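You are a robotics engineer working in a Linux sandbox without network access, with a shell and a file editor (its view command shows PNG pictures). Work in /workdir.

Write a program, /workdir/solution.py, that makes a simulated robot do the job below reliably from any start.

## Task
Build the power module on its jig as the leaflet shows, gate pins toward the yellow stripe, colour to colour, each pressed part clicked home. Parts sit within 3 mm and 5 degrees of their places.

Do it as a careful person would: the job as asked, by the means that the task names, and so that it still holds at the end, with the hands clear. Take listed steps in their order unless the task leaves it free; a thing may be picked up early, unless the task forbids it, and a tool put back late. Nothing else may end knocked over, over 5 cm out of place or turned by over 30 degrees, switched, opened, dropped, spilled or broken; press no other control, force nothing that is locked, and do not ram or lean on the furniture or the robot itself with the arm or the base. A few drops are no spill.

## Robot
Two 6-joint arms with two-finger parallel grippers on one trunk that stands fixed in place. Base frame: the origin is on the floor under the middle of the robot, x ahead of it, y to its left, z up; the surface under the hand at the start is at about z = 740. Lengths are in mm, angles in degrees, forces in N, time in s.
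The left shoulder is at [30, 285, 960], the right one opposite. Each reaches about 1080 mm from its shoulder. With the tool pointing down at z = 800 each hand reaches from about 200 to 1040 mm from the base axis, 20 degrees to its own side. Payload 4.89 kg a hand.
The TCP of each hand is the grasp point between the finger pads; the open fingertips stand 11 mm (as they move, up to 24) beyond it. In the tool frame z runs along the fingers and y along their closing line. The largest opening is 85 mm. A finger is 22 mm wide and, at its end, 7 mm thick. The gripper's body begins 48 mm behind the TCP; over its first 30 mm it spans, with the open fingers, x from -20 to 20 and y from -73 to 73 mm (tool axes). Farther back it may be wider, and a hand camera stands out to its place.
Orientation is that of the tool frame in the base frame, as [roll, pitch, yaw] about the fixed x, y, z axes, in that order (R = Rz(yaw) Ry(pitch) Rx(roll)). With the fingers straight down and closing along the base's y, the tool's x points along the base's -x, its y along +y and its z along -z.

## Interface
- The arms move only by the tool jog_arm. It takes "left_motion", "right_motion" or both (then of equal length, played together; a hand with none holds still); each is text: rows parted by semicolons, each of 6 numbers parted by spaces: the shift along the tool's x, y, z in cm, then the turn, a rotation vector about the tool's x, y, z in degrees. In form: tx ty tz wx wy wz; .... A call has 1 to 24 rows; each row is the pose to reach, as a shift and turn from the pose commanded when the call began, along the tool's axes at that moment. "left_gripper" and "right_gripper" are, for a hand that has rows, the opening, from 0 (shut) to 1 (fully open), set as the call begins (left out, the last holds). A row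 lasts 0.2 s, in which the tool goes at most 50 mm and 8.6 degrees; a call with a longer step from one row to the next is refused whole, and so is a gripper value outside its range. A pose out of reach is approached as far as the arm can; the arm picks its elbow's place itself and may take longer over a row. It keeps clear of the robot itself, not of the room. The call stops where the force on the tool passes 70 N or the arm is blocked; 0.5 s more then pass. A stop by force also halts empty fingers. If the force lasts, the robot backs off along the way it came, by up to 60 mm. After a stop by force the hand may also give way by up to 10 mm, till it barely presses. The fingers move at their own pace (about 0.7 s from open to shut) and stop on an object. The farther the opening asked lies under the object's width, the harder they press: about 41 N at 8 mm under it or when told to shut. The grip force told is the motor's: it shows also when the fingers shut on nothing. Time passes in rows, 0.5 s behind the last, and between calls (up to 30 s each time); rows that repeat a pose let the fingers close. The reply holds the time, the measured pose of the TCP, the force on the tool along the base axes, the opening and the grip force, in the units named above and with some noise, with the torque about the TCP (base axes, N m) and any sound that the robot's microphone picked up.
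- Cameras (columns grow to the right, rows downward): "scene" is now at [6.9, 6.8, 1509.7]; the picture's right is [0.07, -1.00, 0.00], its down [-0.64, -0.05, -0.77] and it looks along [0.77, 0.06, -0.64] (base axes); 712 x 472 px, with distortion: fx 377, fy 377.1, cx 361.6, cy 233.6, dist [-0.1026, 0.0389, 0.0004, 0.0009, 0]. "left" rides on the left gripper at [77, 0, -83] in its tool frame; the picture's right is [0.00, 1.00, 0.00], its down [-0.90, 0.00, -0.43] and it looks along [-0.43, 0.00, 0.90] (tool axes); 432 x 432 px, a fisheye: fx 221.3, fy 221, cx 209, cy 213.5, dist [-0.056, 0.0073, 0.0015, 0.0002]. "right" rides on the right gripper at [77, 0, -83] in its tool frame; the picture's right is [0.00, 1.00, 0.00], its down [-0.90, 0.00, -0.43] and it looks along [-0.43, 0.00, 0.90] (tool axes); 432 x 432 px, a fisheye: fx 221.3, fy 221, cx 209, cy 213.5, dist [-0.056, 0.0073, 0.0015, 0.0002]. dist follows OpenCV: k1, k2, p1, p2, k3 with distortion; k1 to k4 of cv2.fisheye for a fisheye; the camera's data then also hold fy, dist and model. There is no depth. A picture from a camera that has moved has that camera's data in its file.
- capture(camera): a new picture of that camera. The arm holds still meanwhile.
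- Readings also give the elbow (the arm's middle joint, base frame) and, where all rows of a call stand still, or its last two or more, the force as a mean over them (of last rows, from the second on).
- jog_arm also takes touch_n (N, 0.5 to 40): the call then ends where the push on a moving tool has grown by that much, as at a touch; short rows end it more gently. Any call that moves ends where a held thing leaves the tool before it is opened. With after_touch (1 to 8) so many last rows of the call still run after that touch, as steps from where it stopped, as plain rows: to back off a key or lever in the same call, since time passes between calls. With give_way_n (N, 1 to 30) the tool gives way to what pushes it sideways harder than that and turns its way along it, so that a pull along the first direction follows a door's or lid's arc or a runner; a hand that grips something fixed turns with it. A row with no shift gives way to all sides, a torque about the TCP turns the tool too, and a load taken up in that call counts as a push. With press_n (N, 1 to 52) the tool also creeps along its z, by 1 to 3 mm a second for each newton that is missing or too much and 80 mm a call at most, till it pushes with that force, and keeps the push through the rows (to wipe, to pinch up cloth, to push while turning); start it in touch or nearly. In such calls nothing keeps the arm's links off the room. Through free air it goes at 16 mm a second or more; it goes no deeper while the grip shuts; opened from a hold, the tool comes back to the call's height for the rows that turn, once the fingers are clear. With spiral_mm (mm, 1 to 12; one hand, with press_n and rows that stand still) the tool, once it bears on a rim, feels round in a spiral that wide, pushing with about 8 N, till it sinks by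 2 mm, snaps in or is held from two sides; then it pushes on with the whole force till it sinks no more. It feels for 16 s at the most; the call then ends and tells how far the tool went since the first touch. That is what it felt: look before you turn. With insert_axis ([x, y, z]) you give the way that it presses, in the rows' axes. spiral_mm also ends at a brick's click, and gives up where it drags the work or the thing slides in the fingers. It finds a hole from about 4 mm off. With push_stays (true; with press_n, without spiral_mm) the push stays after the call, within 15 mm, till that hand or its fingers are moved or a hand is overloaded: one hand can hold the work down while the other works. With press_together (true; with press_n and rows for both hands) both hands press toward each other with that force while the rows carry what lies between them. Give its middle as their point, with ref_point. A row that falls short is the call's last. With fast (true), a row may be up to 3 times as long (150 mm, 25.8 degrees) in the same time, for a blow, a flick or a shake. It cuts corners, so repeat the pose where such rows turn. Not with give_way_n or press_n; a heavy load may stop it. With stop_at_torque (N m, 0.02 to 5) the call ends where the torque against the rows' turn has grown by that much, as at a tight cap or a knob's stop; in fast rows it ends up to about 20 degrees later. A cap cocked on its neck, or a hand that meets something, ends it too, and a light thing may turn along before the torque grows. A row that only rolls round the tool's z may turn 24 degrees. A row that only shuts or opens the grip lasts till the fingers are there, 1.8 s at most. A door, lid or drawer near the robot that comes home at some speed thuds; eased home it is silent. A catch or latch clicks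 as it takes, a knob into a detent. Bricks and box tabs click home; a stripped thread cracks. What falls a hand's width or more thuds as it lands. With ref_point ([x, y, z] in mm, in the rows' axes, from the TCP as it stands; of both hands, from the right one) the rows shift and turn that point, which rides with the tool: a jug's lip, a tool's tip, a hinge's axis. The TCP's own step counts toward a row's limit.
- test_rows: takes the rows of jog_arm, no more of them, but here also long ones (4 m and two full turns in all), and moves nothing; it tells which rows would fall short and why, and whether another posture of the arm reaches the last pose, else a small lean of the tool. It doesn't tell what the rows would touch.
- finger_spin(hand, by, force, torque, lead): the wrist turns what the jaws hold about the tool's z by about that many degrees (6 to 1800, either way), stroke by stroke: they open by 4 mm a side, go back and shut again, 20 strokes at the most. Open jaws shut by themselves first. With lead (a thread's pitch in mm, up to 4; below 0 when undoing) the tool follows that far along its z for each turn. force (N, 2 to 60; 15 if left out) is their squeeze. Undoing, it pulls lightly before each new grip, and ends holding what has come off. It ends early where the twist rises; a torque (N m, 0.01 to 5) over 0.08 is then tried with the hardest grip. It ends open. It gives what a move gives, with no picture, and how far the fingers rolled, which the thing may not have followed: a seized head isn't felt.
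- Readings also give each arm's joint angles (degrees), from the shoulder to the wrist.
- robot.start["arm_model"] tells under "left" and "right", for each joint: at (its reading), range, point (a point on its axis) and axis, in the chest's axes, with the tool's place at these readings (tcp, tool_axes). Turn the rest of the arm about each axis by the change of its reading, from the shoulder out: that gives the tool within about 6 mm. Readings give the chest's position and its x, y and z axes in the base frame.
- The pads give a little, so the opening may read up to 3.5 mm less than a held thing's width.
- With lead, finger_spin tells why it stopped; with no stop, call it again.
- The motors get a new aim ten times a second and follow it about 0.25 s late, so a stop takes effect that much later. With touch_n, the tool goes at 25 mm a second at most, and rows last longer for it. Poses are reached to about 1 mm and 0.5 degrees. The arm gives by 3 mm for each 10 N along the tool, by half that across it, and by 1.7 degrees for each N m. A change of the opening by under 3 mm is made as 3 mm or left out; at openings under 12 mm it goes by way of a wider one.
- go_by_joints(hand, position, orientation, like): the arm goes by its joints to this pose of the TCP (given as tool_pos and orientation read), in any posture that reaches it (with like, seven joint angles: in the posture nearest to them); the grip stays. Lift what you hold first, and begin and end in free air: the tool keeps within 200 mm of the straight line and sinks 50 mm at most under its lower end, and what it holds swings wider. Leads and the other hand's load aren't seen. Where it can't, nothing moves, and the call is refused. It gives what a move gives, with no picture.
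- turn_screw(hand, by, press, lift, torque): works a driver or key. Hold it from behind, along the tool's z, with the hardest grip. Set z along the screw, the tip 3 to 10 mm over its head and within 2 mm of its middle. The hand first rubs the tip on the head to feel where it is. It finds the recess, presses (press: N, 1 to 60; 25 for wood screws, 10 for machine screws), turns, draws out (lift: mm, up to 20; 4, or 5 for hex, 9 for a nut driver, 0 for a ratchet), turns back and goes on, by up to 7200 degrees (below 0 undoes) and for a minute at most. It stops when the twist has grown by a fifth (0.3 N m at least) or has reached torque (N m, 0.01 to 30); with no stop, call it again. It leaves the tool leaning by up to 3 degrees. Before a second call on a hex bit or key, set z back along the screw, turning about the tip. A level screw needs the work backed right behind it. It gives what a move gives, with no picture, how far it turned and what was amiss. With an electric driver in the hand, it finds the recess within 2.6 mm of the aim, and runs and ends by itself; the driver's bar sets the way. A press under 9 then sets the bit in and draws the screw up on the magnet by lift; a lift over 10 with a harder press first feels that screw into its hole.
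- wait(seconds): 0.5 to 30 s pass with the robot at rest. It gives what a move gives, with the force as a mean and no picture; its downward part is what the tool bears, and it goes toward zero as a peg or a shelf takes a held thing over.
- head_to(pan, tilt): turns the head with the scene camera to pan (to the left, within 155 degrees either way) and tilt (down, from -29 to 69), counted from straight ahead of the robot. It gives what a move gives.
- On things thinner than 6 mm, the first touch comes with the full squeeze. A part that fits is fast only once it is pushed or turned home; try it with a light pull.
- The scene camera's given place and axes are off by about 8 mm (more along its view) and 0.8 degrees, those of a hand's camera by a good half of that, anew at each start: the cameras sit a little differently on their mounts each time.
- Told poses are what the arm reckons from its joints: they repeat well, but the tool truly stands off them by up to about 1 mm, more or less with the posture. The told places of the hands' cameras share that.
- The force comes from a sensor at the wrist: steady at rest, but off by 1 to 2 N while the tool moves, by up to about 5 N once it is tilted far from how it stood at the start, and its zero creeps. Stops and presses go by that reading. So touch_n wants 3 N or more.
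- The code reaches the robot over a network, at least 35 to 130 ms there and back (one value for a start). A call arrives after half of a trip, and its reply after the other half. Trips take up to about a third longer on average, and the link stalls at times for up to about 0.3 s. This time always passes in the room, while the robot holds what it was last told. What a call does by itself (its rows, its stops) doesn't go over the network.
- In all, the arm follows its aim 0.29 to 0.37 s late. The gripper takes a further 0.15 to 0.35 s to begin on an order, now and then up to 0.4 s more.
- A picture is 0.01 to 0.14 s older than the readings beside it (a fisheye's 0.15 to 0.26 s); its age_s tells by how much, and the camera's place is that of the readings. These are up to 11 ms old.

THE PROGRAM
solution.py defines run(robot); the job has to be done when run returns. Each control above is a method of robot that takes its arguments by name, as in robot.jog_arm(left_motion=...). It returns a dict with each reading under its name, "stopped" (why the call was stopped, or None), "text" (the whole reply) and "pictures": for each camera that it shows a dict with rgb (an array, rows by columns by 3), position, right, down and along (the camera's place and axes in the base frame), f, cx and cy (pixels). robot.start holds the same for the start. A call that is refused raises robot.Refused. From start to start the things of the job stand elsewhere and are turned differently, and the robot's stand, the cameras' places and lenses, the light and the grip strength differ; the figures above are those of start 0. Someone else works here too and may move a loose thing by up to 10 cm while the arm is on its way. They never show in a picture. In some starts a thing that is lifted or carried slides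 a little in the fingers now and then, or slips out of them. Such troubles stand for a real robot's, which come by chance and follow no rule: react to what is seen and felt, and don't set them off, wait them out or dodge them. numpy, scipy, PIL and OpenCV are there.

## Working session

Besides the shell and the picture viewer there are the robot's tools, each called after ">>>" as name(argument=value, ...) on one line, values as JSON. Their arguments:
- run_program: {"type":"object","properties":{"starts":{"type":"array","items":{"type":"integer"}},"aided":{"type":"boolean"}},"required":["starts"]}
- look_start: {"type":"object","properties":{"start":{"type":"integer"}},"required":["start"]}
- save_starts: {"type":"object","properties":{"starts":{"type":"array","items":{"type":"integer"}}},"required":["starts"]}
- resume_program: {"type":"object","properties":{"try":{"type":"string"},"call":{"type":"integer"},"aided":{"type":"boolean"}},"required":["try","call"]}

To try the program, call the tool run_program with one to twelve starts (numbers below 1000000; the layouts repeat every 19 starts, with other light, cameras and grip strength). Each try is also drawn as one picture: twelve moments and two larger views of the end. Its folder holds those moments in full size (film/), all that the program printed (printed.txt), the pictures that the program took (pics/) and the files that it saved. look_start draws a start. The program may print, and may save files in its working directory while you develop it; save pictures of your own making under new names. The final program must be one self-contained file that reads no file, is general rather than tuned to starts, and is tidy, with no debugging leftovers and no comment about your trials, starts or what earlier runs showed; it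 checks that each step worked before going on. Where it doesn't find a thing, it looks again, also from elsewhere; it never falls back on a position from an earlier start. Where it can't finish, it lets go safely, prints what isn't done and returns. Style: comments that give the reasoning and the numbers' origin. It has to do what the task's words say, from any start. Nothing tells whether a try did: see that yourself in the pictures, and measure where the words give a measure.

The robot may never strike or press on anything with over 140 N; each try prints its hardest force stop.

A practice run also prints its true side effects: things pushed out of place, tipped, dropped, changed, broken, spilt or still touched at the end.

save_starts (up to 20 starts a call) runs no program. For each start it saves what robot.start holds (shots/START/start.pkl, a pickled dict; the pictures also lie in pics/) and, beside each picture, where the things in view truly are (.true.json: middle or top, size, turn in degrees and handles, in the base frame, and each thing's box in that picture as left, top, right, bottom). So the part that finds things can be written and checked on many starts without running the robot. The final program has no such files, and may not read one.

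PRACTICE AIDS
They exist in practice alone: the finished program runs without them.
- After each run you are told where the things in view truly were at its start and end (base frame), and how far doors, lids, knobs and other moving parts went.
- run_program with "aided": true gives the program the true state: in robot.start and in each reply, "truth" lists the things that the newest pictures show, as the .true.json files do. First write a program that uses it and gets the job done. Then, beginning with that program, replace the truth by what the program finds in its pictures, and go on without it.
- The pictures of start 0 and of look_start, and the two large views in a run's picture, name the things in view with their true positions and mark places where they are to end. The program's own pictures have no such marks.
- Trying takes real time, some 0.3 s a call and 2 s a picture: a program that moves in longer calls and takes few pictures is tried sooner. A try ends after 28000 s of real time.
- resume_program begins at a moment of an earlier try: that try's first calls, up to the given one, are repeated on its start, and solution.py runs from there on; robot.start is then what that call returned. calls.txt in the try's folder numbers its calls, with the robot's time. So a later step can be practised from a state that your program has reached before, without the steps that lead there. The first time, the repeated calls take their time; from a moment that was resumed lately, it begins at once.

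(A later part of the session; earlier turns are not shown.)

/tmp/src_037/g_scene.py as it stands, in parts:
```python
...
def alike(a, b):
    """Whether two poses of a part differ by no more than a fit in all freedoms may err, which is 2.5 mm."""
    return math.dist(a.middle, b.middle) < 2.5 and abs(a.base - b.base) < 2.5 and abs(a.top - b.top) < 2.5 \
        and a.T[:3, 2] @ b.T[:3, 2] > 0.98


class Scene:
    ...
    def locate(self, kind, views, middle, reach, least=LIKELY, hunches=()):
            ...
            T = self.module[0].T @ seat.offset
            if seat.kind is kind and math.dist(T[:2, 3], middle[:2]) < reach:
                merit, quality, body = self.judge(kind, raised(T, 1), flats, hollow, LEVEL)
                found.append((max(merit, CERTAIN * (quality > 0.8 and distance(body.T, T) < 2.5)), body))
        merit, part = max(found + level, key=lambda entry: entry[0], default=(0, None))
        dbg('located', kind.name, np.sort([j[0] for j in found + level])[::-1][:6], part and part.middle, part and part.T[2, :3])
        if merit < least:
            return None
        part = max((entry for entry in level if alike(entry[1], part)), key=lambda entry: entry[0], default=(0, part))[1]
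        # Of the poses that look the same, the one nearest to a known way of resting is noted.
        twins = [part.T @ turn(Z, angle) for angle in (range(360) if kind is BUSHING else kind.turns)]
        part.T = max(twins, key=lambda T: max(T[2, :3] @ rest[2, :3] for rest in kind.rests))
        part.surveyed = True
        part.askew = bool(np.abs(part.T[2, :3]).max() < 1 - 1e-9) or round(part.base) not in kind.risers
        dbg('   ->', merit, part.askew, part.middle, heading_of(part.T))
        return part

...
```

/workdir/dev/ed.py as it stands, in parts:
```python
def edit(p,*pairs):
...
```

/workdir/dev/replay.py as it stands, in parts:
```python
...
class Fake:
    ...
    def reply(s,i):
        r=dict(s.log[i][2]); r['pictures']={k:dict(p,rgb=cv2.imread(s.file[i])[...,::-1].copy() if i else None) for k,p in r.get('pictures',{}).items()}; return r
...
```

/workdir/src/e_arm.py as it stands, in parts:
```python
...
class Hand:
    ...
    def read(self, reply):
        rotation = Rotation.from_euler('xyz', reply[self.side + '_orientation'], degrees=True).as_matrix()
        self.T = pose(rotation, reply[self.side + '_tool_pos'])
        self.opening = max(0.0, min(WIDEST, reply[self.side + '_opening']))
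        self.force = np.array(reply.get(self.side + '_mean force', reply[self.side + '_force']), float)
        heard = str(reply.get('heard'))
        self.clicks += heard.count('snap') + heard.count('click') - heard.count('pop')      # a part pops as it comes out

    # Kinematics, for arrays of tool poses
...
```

```bash
cd /workdir; python3 - <<'E'
exec(open('dev/ed.py').read())
edit('src/e_arm.py',("""        heard = str(reply.get('heard'))
        self.clicks += heard.count('snap') + heard.count('click') - heard.count('pop')      # a part pops as it comes out
""","""        heard = str(reply.get('heard'))         # a part snaps as it goes home, and pops if it comes out again
        self.clicks += heard.count('snap') + heard.count('click') - heard.count('pop')
"""))
edit('src/g_scene.py',("""        part = max((entry for entry in level if alike(entry[1], part)), key=lambda entry: entry[0], default=(0, part))[1]
""","""        level = [entry for entry in level if alike(entry[1], part)]     # with fewer freedoms, the fit is the surer
        part = max(level, key=lambda entry: entry[0], default=(0, part))[1]
"""))
E
dev/build.sh dev/m2.py; rm -rf /tmp/src_039; cp -r src /tmp/src_039
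```

```text
2198 solution.py
```

>>> run_program(starts=[111,112,113,114,115,116,117,118,119,120])

```text
start 111: the program ran to its end; ended at 1412 s after 741 calls; force stops 0; side effects: none; picture: runs/039_start111/film.png
truly, at the start (base frame, mm): module baseplate middle [922.0, 350.0, 754.0], turned -77.0 degrees; case frame middle [811.0, 402.0, 749.0], turned 90.0 degrees; die substrate middle [657.0, 424.0, 758.0], turned -173.0 degrees; die substrate middle [729.0, 604.0, 758.0], turned 17.0 degrees; die substrate middle [715.0, 325.0, 758.0], turned 36.0 degrees; corner bushing middle [903.0, 67.0, 747.0], turned 14.0 degrees; corner bushing middle [680.0, -27.0, 747.0], turned -118.0 degrees; corner bushing middle [923.0, 185.0, 747.0], turned -103.0 degrees; corner bushing middle [690.0, 266.0, 747.0], turned 79.0 degrees; gate pin header middle [771.0, -195.0, 743.0], turned 155.0 degrees; gate pin header middle [946.0, -4.0, 743.0], turned -77.0 degrees; gate pin header middle [894.0, -255.0, 743.0], turned 69.0 degrees; red supply terminal middle [658.0, 31.0, 759.0], turned -99.0 degrees; blue supply terminal middle [738.0, -60.0, 759.0], turned -74.0 degrees; module lid middle [924.0, -128.0, 755.0], turned -94.0 degrees; orange lug cover middle [925.0, 130.0, 745.0], turned 47.0 degrees
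truly, at the end (base frame, mm): case frame middle [820.0, 150.0, 770.0], turned -90.0 degrees; corner bushing middle [804.0, 62.0, 772.0], turned 31.0 degrees; corner bushing middle [804.0, 238.0, 772.0], turned -30.0 degrees; corner bushing middle [836.0, 62.0, 772.0], turned -65.0 degrees; corner bushing middle [836.0, 238.0, 772.0], turned 151.0 degrees; gate pin header middle [797.0, 150.0, 782.0], turned -90.0 degrees; gate pin header middle [797.0, 192.0, 782.0], turned 90.0 degrees; gate pin header middle [797.0, 108.0, 782.0], turned -90.0 degrees; red supply terminal middle [824.0, 218.0, 788.0], turned 90.0 degrees; blue supply terminal middle [825.0, 82.0, 788.0], turned 90.0 degrees; module lid middle [826.0, 150.0, 782.0], turned -90.0 degrees; orange lug cover middle [834.0, 192.0, 795.0], turned -90.0 degrees; green lug cover middle [834.0, 150.0, 795.0], turned -90.0 degrees; yellow lug cover middle [834.0, 108.0, 795.0], turned -90.0 degrees; shorting bar middle [797.0, 150.0, 794.0], turned -90.0 degrees
the bushing does not lie as it seemed to
the fingers did not get hold of the bushing as they should
the fingers did not get hold of the bushing as they should
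the header slipped out of the fingers
The module is built.

start 112: the program ran to its end; ended at 1408 s after 699 calls; force stops 0; side effects: none; picture: runs/039_start112/film.png
truly, at the start (base frame, mm): module baseplate middle [930.0, 376.0, 754.0], turned -88.0 degrees; case frame middle [828.0, 377.0, 749.0], turned 87.0 degrees; die substrate middle [671.0, 447.0, 758.0], turned 104.0 degrees; die substrate middle [712.0, 116.0, 758.0], turned 167.0 degrees; die substrate middle [928.0, 64.0, 758.0], turned 15.0 degrees; corner bushing middle [657.0, 145.0, 747.0], turned -116.0 degrees; corner bushing middle [753.0, 50.0, 747.0], turned -160.0 degrees; corner bushing middle [850.0, -157.0, 747.0], turned -87.0 degrees; corner bushing middle [929.0, -320.0, 747.0], turned -12.0 degrees; gate pin header middle [966.0, -4.0, 743.0], turned 7.0 degrees; gate pin header middle [723.0, -154.0, 743.0], turned -50.0 degrees; gate pin header middle [783.0, -305.0, 743.0], turned 13.0 degrees; red supply terminal middle [814.0, -103.0, 759.0], turned -121.0 degrees; blue supply terminal middle [760.0, -79.0, 759.0], turned -79.0 degrees; module lid middle [998.0, -205.0, 755.0], turned -73.0 degrees; orange lug cover middle [678.0, 13.0, 745.0], turned -78.0 degrees
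truly, at the end (base frame, mm): case frame middle [820.0, 49.0, 770.0], turned -90.0 degrees; corner bushing middle [804.0, -39.0, 772.0], turned -25.0 degrees; corner bushing middle [836.0, -39.0, 772.0], turned 60.0 degrees; corner bushing middle [837.0, 137.0, 772.0], turned 124.0 degrees; corner bushing middle [805.0, 137.0, 772.0], turned 157.0 degrees; gate pin header middle [797.0, 7.0, 782.0], turned -90.0 degrees; gate pin header middle [797.0, 49.0, 782.0], turned -90.0 degrees; gate pin header middle [798.0, 91.0, 782.0], turned -90.0 degrees; red supply terminal middle [825.0, 117.0, 788.0], turned -91.0 degrees; blue supply terminal middle [825.0, -19.0, 788.0], turned 90.0 degrees; module lid middle [826.0, 49.0, 782.0], turned -90.0 degrees; orange lug cover middle [835.0, 91.0, 795.0], turned 90.0 degrees; green lug cover middle [835.0, 49.0, 795.0], turned -90.0 degrees; yellow lug cover middle [835.0, 7.0, 795.0], turned 90.0 degrees; shorting bar middle [797.0, 49.0, 794.0], turned 90.0 degrees
the substrate does not lie as it seemed to
The module is built.

start 113: the program ran to its end; ended at 1436 s after 734 calls; force stops 0; side effects: none; picture: runs/039_start113/film.png
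truly, at the start (base frame, mm): module baseplate middle [982.0, 324.0, 754.0], turned -80.0 degrees; case frame middle [884.0, 387.0, 749.0], turned -88.0 degrees; die substrate middle [822.0, 227.0, 758.0], turned 166.0 degrees; die substrate middle [731.0, 198.0, 758.0], turned 140.0 degrees; die substrate middle [728.0, 275.0, 758.0], turned -126.0 degrees; corner bushing middle [811.0, 416.0, 747.0], turned 12.0 degrees; corner bushing middle [944.0, -61.0, 747.0], turned -172.0 degrees; corner bushing middle [712.0, 32.0, 747.0], turned 126.0 degrees; corner bushing middle [778.0, 85.0, 747.0], turned -110.0 degrees; gate pin header middle [736.0, 104.0, 743.0], turned -51.0 degrees; gate pin header middle [810.0, -236.0, 743.0], turned 177.0 degrees; gate pin header middle [767.0, -222.0, 743.0], turned 93.0 degrees; red supply terminal middle [724.0, -100.0, 759.0], turned -54.0 degrees; blue supply terminal middle [825.0, -79.0, 759.0], turned -70.0 degrees; module lid middle [894.0, -188.0, 755.0], turned -84.0 degrees; orange lug cover middle [799.0, -292.0, 745.0], turned -71.0 degrees
truly, at the end (base frame, mm): case frame middle [871.0, 50.0, 770.0], turned -90.0 degrees; corner bushing middle [855.0, 138.0, 772.0], turned -175.0 degrees; corner bushing middle [887.0, -38.0, 772.0], turned 66.0 degrees; corner bushing middle [887.0, 138.0, 772.0], turned 95.0 degrees; corner bushing middle [855.0, -38.0, 772.0], turned 60.0 degrees; gate pin header middle [848.0, 50.0, 782.0], turned -90.0 degrees; gate pin header middle [848.0, 92.0, 782.0], turned 90.0 degrees; gate pin header middle [848.0, 8.0, 782.0], turned 90.0 degrees; red supply terminal middle [875.0, 118.0, 788.0], turned 90.0 degrees; blue supply terminal middle [875.0, -18.0, 788.0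], turned 90.0 degrees; module lid middle [877.0, 50.0, 782.0], turned -90.0 degrees; orange lug cover middle [885.0, 93.0, 795.0], turned -90.0 degrees; green lug cover middle [885.0, 51.0, 795.0], turned 90.0 degrees; yellow lug cover middle [885.0, 9.0, 795.0], turned -90.0 degrees; shorting bar middle [848.0, 50.0, 794.0], turned -90.0 degrees
the frame does not lie as it seemed to
the fingers did not get hold of the frame as they should
the fingers did not get hold of the frame as they should
no way was found to take the lid
The module is built.

start 114: the program ran to its end; ended at 1424 s after 723 calls; force stops 0; side effects: none; picture: runs/039_start114/film.png
truly, at the start (base frame, mm): module baseplate middle [913.0, 289.0, 754.0], turned -87.0 degrees; case frame middle [813.0, 197.0, 749.0], turned 96.0 degrees; die substrate middle [683.0, 438.0, 758.0], turned 170.0 degrees; die substrate middle [722.0, 284.0, 758.0], turned -38.0 degrees; die substrate middle [668.0, -7.0, 758.0], turned 166.0 degrees; corner bushing middle [751.0, -63.0, 747.0], turned -153.0 degrees; corner bushing middle [686.0, -175.0, 747.0], turned -27.0 degrees; corner bushing middle [976.0, 0.0, 747.0], turned 111.0 degrees; gate pin header middle [935.0, -116.0, 743.0], turned 177.0 degrees; gate pin header middle [627.0, -441.0, 743.0], turned -7.0 degrees; gate pin header middle [880.0, -479.0, 743.0], turned 52.0 degrees; red supply terminal middle [788.0, -199.0, 759.0], turned -103.0 degrees; blue supply terminal middle [698.0, -300.0, 759.0], turned -75.0 degrees; module lid middle [890.0, -351.0, 755.0], turned -126.0 degrees; orange lug cover middle [690.0, -240.0, 745.0], turned -156.0 degrees; green lug cover middle [906.0, -163.0, 745.0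], turned 105.0 degrees
truly, at the end (base frame, mm): case frame middle [821.0, -50.0, 770.0], turned -90.0 degrees; die substrate middle [825.0, -50.0, 781.0], turned -90.0 degrees; die substrate middle [825.0, -8.0, 781.0], turned -90.0 degrees; die substrate middle [825.0, -92.0, 781.0], turned -90.0 degrees; corner bushing middle [837.0, -138.0, 772.0], turned 65.0 degrees; corner bushing middle [805.0, 38.0, 772.0], turned -24.0 degrees; corner bushing middle [805.0, -138.0, 772.0], turned 64.0 degrees; gate pin header middle [798.0, -50.0, 782.0], turned -90.0 degrees; gate pin header middle [798.0, -8.0, 782.0], turned -90.0 degrees; gate pin header middle [798.0, -92.0, 782.0], turned -90.0 degrees; red supply terminal middle [825.0, 18.0, 788.0], turned -91.0 degrees; blue supply terminal middle [825.0, -118.0, 788.0], turned 90.0 degrees; module lid middle [827.0, -50.0, 782.0], turned -90.0 degrees; orange lug cover middle [835.0, -8.0, 795.0], turned 90.0 degrees; green lug cover middle [835.0, -50.0, 795.0], turned -90.0 degrees; yellow lug cover middle [835.0, -92.0, 795.0], turned -90.0 degrees
the yellow cover slipped out of the fingers
The module is built.

start 115: the program ran to its end; ended at 1305 s after 686 calls; force stops 0; side effects: none; picture: runs/039_start115/film.png
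truly, at the start (base frame, mm): module baseplate middle [917.0, 311.0, 754.0], turned -88.0 degrees; case frame middle [750.0, 203.0, 749.0], turned 17.0 degrees; die substrate middle [727.0, 382.0, 758.0], turned -105.0 degrees; die substrate middle [659.0, 38.0, 758.0], turned -171.0 degrees; die substrate middle [806.0, 343.0, 758.0], turned 29.0 degrees; corner bushing middle [733.0, -104.0, 747.0], turned 78.0 degrees; corner bushing middle [707.0, 102.0, 747.0], turned -56.0 degrees; gate pin header middle [868.0, -224.0, 743.0], turned 13.0 degrees; gate pin header middle [689.0, -251.0, 743.0], turned 149.0 degrees; gate pin header middle [685.0, -144.0, 743.0], turned 42.0 degrees; red supply terminal middle [635.0, -101.0, 759.0], turned -104.0 degrees; blue supply terminal middle [858.0, -180.0, 759.0], turned -115.0 degrees; module lid middle [871.0, -328.0, 755.0], turned -91.0 degrees; orange lug cover middle [758.0, -153.0, 745.0], turned 6.0 degrees; green lug cover middle [897.0, -148.0, 745.0], turned 14.0 degrees; yellow lug cover middle [710.0, -325.0, 745.0], turned -125.0 degrees
truly, at the end (base frame, mm): module baseplate middle [820.0, 0.0, 760.0], turned 90.0 degrees; case frame middle [820.0, 0.0, 770.0], turned -90.0 degrees; die substrate middle [825.0, 0.0, 781.0], turned -90.0 degrees; die substrate middle [824.0, -42.0, 781.0], turned -90.0 degrees; die substrate middle [825.0, 42.0, 781.0], turned -90.0 degrees; corner bushing middle [804.0, 88.0, 772.0], turned -27.0 degrees; corner bushing middle [804.0, -88.0, 772.0], turned 156.0 degrees; corner bushing middle [836.0, -88.0, 772.0], turned 65.0 degrees; corner bushing middle [836.0, 88.0, 772.0], turned 126.0 degrees; gate pin header middle [797.0, 0.0, 782.0], turned -90.0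 degrees; gate pin header middle [797.0, 42.0, 782.0], turned -90.0 degrees; gate pin header middle [797.0, -42.0, 782.0], turned -90.0 degrees; red supply terminal middle [825.0, 68.0, 788.0], turned 90.0 degrees; blue supply terminal middle [825.0, -68.0, 788.0], turned -90.0 degrees; module lid middle [826.0, 0.0, 782.0], turned -90.0 degrees; orange lug cover middle [835.0, 42.0, 795.0], turned -90.0 degrees
the fingers did not get hold of the header as they should
The module is built.

start 116: the program ran to its end; ended at 1271 s after 664 calls; force stops 0; side effects: none; picture: runs/039_start116/film.png
truly, at the start (base frame, mm): module baseplate middle [944.0, 327.0, 754.0], turned -119.0 degrees; case frame middle [807.0, 311.0, 749.0], turned 84.0 degrees; die substrate middle [703.0, 429.0, 758.0], turned -159.0 degrees; die substrate middle [744.0, 160.0, 758.0], turned -17.0 degrees; die substrate middle [689.0, 22.0, 758.0], turned 97.0 degrees; corner bushing middle [678.0, 290.0, 747.0], turned -63.0 degrees; corner bushing middle [707.0, -55.0, 747.0], turned 149.0 degrees; corner bushing middle [742.0, -154.0, 747.0], turned -112.0 degrees; corner bushing middle [747.0, -46.0, 747.0], turned 94.0 degrees; gate pin header middle [869.0, -497.0, 743.0], turned -51.0 degrees; gate pin header middle [713.0, -309.0, 743.0], turned 79.0 degrees; gate pin header middle [822.0, -327.0, 743.0], turned 47.0 degrees; red supply terminal middle [798.0, -133.0, 759.0], turned -94.0 degrees; blue supply terminal middle [666.0, -203.0, 759.0], turned -109.0 degrees; module lid middle [916.0, -256.0, 755.0], turned -102.0 degrees; orange lug cover middle [651.0, -412.0, 745.0], turned 136.0 degrees
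truly, at the end (base frame, mm): case frame middle [820.0, -1.0, 770.0], turned -90.0 degrees; die substrate middle [825.0, -42.0, 781.0], turned -90.0 degrees; corner bushing middle [804.0, -89.0, 772.0], turned 115.0 degrees; corner bushing middle [804.0, 87.0, 772.0], turned 94.0 degrees; corner bushing middle [836.0, -89.0, 772.0], turned 7.0 degrees; gate pin header middle [797.0, 41.0, 782.0], turned -90.0 degrees; gate pin header middle [797.0, -1.0, 782.0], turned -90.0 degrees; gate pin header middle [797.0, -43.0, 782.0], turned -90.0 degrees; red supply terminal middle [825.0, 67.0, 788.0], turned -90.0 degrees; blue supply terminal middle [824.0, -69.0, 788.0], turned 90.0 degrees; module lid middle [826.0, -1.0, 782.0], turned -90.0 degrees; orange lug cover middle [835.0, 41.0, 795.0], turned -90.0 degrees; green lug cover middle [835.0, -1.0, 795.0], turned -90.0 degrees; yellow lug cover middle [835.0, -43.0, 795.0], turned -90.0 degrees; shorting bar middle [797.0, -1.0, 794.0], turned 90.0 degrees
The module is built.

start 117: the program ran to its end; ended at 1362 s after 733 calls; force stops 0; side effects: none; picture: runs/039_start117/film.png
truly, at the start (base frame, mm): module baseplate middle [917.0, 354.0, 754.0], turned -89.0 degrees; case frame middle [728.0, 331.0, 749.0], turned 101.0 degrees; die substrate middle [938.0, 144.0, 758.0], turned -152.0 degrees; die substrate middle [649.0, 489.0, 758.0], turned 151.0 degrees; die substrate middle [735.0, 181.0, 758.0], turned 1.0 degrees; corner bushing middle [723.0, -124.0, 747.0], turned -98.0 degrees; corner bushing middle [624.0, 215.0, 747.0], turned 168.0 degrees; gate pin header middle [947.0, 27.0, 743.0], turned 150.0 degrees; gate pin header middle [789.0, -119.0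, 743.0], turned 128.0 degrees; gate pin header middle [964.0, -61.0, 743.0], turned 175.0 degrees; red supply terminal middle [861.0, -119.0, 759.0], turned -128.0 degrees; blue supply terminal middle [887.0, -149.0, 759.0], turned -92.0 degrees; module lid middle [943.0, -193.0, 755.0], turned -97.0 degrees; orange lug cover middle [664.0, -215.0, 745.0], turned 66.0 degrees; green lug cover middle [639.0, -321.0, 745.0], turned -122.0 degrees; yellow lug cover middle [853.0, -230.0, 745.0], turned 98.0 degrees
truly, at the end (base frame, mm): case frame middle [820.0, 51.0, 770.0], turned -90.0 degrees; corner bushing middle [804.0, -37.0, 772.0], turned 5.0 degrees; corner bushing middle [836.0, -37.0, 772.0], turned 4.0 degrees; corner bushing middle [836.0, 139.0, 772.0], turned 93.0 degrees; corner bushing middle [804.0, 139.0, 772.0], turned -22.0 degrees; gate pin header middle [797.0, 93.0, 782.0], turned -90.0 degrees; gate pin header middle [797.0, 51.0, 782.0], turned -90.0 degrees; gate pin header middle [797.0, 9.0, 782.0], turned -91.0 degrees; red supply terminal middle [825.0, 119.0, 788.0], turned 90.0 degrees; blue supply terminal middle [824.0, -17.0, 788.0], turned -90.0 degrees; module lid middle [826.0, 51.0, 782.0], turned -90.0 degrees; orange lug cover middle [834.0, 93.0, 795.0], turned -90.0 degrees; green lug cover middle [834.0, 51.0, 795.0], turned 90.0 degrees; yellow lug cover middle [835.0, 9.0, 795.0], turned -91.0 degrees; shorting bar middle [797.0, 51.0, 794.0], turned -90.0 degrees
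the frame does not lie as it seemed to
The module is built.

start 118: the program ran to its end; ended at 1368 s after 697 calls; force stops 0; side effects: none; picture: runs/039_start118/film.png
truly, at the start (base frame, mm): module baseplate middle [903.0, 242.0, 754.0], turned -96.0 degrees; case frame middle [776.0, 243.0, 749.0], turned -64.0 degrees; die substrate middle [654.0, 203.0, 758.0], turned 173.0 degrees; die substrate middle [739.0, 417.0, 758.0], turned 170.0 degrees; die substrate middle [682.0, -105.0, 758.0], turned -44.0 degrees; corner bushing middle [757.0, -134.0, 747.0], turned -12.0 degrees; corner bushing middle [656.0, 80.0, 747.0], turned 61.0 degrees; gate pin header middle [770.0, -261.0, 743.0], turned 85.0 degrees; gate pin header middle [658.0, -470.0, 743.0], turned 27.0 degrees; gate pin header middle [744.0, -92.0, 743.0], turned 168.0 degrees; red supply terminal middle [842.0, -247.0, 759.0], turned -116.0 degrees; blue supply terminal middle [762.0, -301.0, 759.0], turned -76.0 degrees; module lid middle [937.0, -335.0, 755.0], turned -66.0 degrees; orange lug cover middle [931.0, -475.0, 745.0], turned 97.0 degrees; green lug cover middle [918.0, -104.0, 745.0], turned -176.0 degrees; yellow lug cover middle [837.0, -393.0, 745.0], turned -36.0 degrees
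truly, at the end (base frame, mm): case frame middle [820.0, -50.0, 770.0], turned -90.0 degrees; corner bushing middle [804.0, 38.0, 772.0], turned 24.0 degrees; corner bushing middle [804.0, -138.0, 772.0], turned 55.0 degrees; corner bushing middle [836.0, -138.0, 772.0], turned -60.0 degrees; gate pin header middle [797.0, -92.0, 782.0], turned 90.0 degrees; gate pin header middle [797.0, -8.0, 782.0], turned -90.0 degrees; gate pin header middle [797.0, -50.0, 782.0], turned -90.0 degrees; red supply terminal middle [824.0, 18.0, 788.0], turned 90.0 degrees; blue supply terminal middle [824.0, -118.0, 788.0], turned 90.0 degrees; module lid middle [826.0, -50.0, 782.0], turned -90.0 degrees; orange lug cover middle [834.0, -8.0, 795.0], turned 90.0 degrees; green lug cover middle [834.0, -50.0, 795.0], turned -90.0 degrees; yellow lug cover middle [834.0, -92.0, 795.0], turned -90.0 degrees; shorting bar middle [797.0, -50.0, 794.0], turned 90.0 degrees
the bushing is no longer where it was
The module is built.

start 119: the program ran to its end; ended at 1246 s after 664 calls; force stops 0; side effects: none; picture: runs/039_start119/film.png
truly, at the start (base frame, mm): module baseplate middle [873.0, 336.0, 754.0], turned -88.0 degrees; case frame middle [787.0, 311.0, 749.0], turned -96.0 degrees; die substrate middle [810.0, 479.0, 758.0], turned 173.0 degrees; die substrate middle [735.0, 487.0, 758.0], turned -86.0 degrees; die substrate middle [689.0, -80.0, 758.0], turned 78.0 degrees; corner bushing middle [835.0, 180.0, 747.0], turned 115.0 degrees; corner bushing middle [914.0, 90.0, 747.0], turned -46.0 degrees; corner bushing middle [697.0, 306.0, 747.0], turned -144.0 degrees; corner bushing middle [631.0, 95.0, 747.0], turned 44.0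 degrees; gate pin header middle [941.0, 30.0, 743.0], turned 147.0 degrees; gate pin header middle [704.0, -234.0, 743.0], turned 79.0 degrees; gate pin header middle [941.0, -242.0, 743.0], turned -71.0 degrees; red supply terminal middle [749.0, -99.0, 759.0], turned -129.0 degrees; blue supply terminal middle [667.0, -130.0, 759.0], turned -88.0 degrees; module lid middle [863.0, -282.0, 755.0], turned -85.0 degrees; orange lug cover middle [845.0, -130.0, 745.0], turned -38.0 degrees
truly, at the end (base frame, mm): case frame middle [820.0, 49.0, 770.0], turned -90.0 degrees; corner bushing middle [836.0, -39.0, 772.0], turned 88.0 degrees; corner bushing middle [804.0, 137.0, 772.0], turned -35.0 degrees; corner bushing middle [836.0, 137.0, 772.0], turned 35.0 degrees; corner bushing middle [804.0, -39.0, 772.0], turned 125.0 degrees; gate pin header middle [797.0, 7.0, 782.0], turned -90.0 degrees; gate pin header middle [797.0, 49.0, 782.0], turned -90.0 degrees; gate pin header middle [797.0, 91.0, 782.0], turned -90.0 degrees; red supply terminal middle [824.0, 117.0, 788.0], turned 90.0 degrees; blue supply terminal middle [824.0, -19.0, 788.0], turned 90.0 degrees; module lid middle [826.0, 49.0, 782.0], turned -90.0 degrees; orange lug cover middle [834.0, 91.0, 795.0], turned -90.0 degrees; green lug cover middle [834.0, 49.0, 795.0], turned -90.0 degrees; yellow lug cover middle [834.0, 7.0, 795.0], turned -90.0 degrees; shorting bar middle [797.0, 49.0, 794.0], turned -90.0 degrees
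The module is built.

start 120: the program ran to its end; ended at 1259 s after 653 calls; force stops 0; side effects: none; picture: runs/039_start120/film.png
truly, at the start (base frame, mm): module baseplate middle [901.0, 368.0, 754.0], turned -107.0 degrees; case frame middle [800.0, 390.0, 749.0], turned -90.0 degrees; die substrate middle [773.0, 554.0, 758.0], turned 138.0 degrees; die substrate middle [929.0, 127.0, 758.0], turned -76.0 degrees; die substrate middle [651.0, 354.0, 758.0], turned 13.0 degrees; corner bushing middle [743.0, 39.0, 747.0], turned 13.0 degrees; corner bushing middle [680.0, -178.0, 747.0], turned -24.0 degrees; corner bushing middle [738.0, 300.0, 747.0], turned 148.0 degrees; corner bushing middle [678.0, -7.0, 747.0], turned -113.0 degrees; gate pin header middle [726.0, 189.0, 743.0], turned -88.0 degrees; gate pin header middle [738.0, -253.0, 743.0], turned 150.0 degrees; gate pin header middle [694.0, -101.0, 743.0], turned 146.0 degrees; red supply terminal middle [789.0, -114.0, 759.0], turned -114.0 degrees; blue supply terminal middle [779.0, -59.0, 759.0], turned -62.0 degrees; module lid middle [909.0, -65.0, 755.0], turned -95.0 degrees; orange lug cover middle [844.0, -89.0, 745.0], turned -71.0 degrees
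truly, at the end (base frame, mm): case frame middle [820.0, 99.0, 770.0], turned -90.0 degrees; corner bushing middle [836.0, 11.0, 772.0], turned 35.0 degrees; corner bushing middle [804.0, 11.0, 772.0], turned 154.0 degrees; corner bushing middle [836.0, 187.0, 772.0], turned -30.0 degrees; corner bushing middle [804.0, 187.0, 772.0], turned -25.0 degrees; gate pin header middle [797.0, 57.0, 782.0], turned -90.0 degrees; gate pin header middle [797.0, 141.0, 782.0], turned 90.0 degrees; gate pin header middle [797.0, 99.0, 782.0], turned -90.0 degrees; red supply terminal middle [825.0, 167.0, 788.0], turned 91.0 degrees; blue supply terminal middle [825.0, 31.0, 788.0], turned 90.0 degrees; module lid middle [826.0, 99.0, 782.0], turned -90.0 degrees; orange lug cover middle [835.0, 141.0, 795.0], turned 90.0 degrees; green lug cover middle [835.0, 99.0, 795.0], turned -90.0 degrees; yellow lug cover middle [835.0, 57.0, 795.0], turned 90.0 degrees; shorting bar middle [797.0, 99.0, 794.0], turned 90.0 degrees
The module is built.
```

```bash
cd /workdir; ls; ls dev; cat dev/build.sh; wc -l src/*.py; diff -r src /tmp/src_039 && echo same
```

```text
dev
pics
runs
shots
solution.py
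src
start0
arm0.py
ba.py
base.py
build.sh
c1.py
cal.pkl
ctx.sh
d.sh
drop.py
ed.py
ex1.py
ex2.py
ex3.py
ex4.py
fallen.py
fallplan.py
fp.sh
g1.py
kin.py
lg.py
lib.py
m1.py
m2.py
m3.py
meas.py
mkresume.py
pl.py
planreg.py
recorder.py
replay.py
snap.py
sv.py
sweep.py
tools.py
#!/bin/bash
# usage: dev/build.sh [main.py]  -> solution.py (with recorder, unless main is "final")
cd /workdir
python - "$@" <<'P'
import sys,glob
parts=[open(f).read().rstrip('\n') for f in sorted(glob.glob('src/*.py'))]
if sys.argv[1:]!=['final']:
    parts+=[open(f).read().rstrip('\n') for f in sys.argv[1:]]+[open('dev/recorder.py').read().rstrip('\n')]
else:
    import ast
    for k,text in enumerate(parts):
        gone={n for node in ast.walk(ast.parse(text)) if isinstance(node,ast.Expr) and isinstance(node.value,ast.Call) and getattr(node.value.func,'id','')=='dbg' for n in range(node.lineno,node.end_lineno+1)}
        parts[k]='\n'.join(l for n,l in enumerate(text.split('\n'),1) if n not in gone)
open('solution.py','w').write('\n\n\n'.join(parts)+'\n')
P
python -c "compile(open('/workdir/solution.py').read(),'s','exec')" && wc -l solution.py
    95 src/a_head.py
   240 src/b_parts.py
   445 src/c_vision.py
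    63 src/d_room.py
   237 src/e_arm.py
    62 src/f_calibration.py
   254 src/g_scene.py
   306 src/h_plan.py
   435 src/i_job.py
  2137 total
same
```

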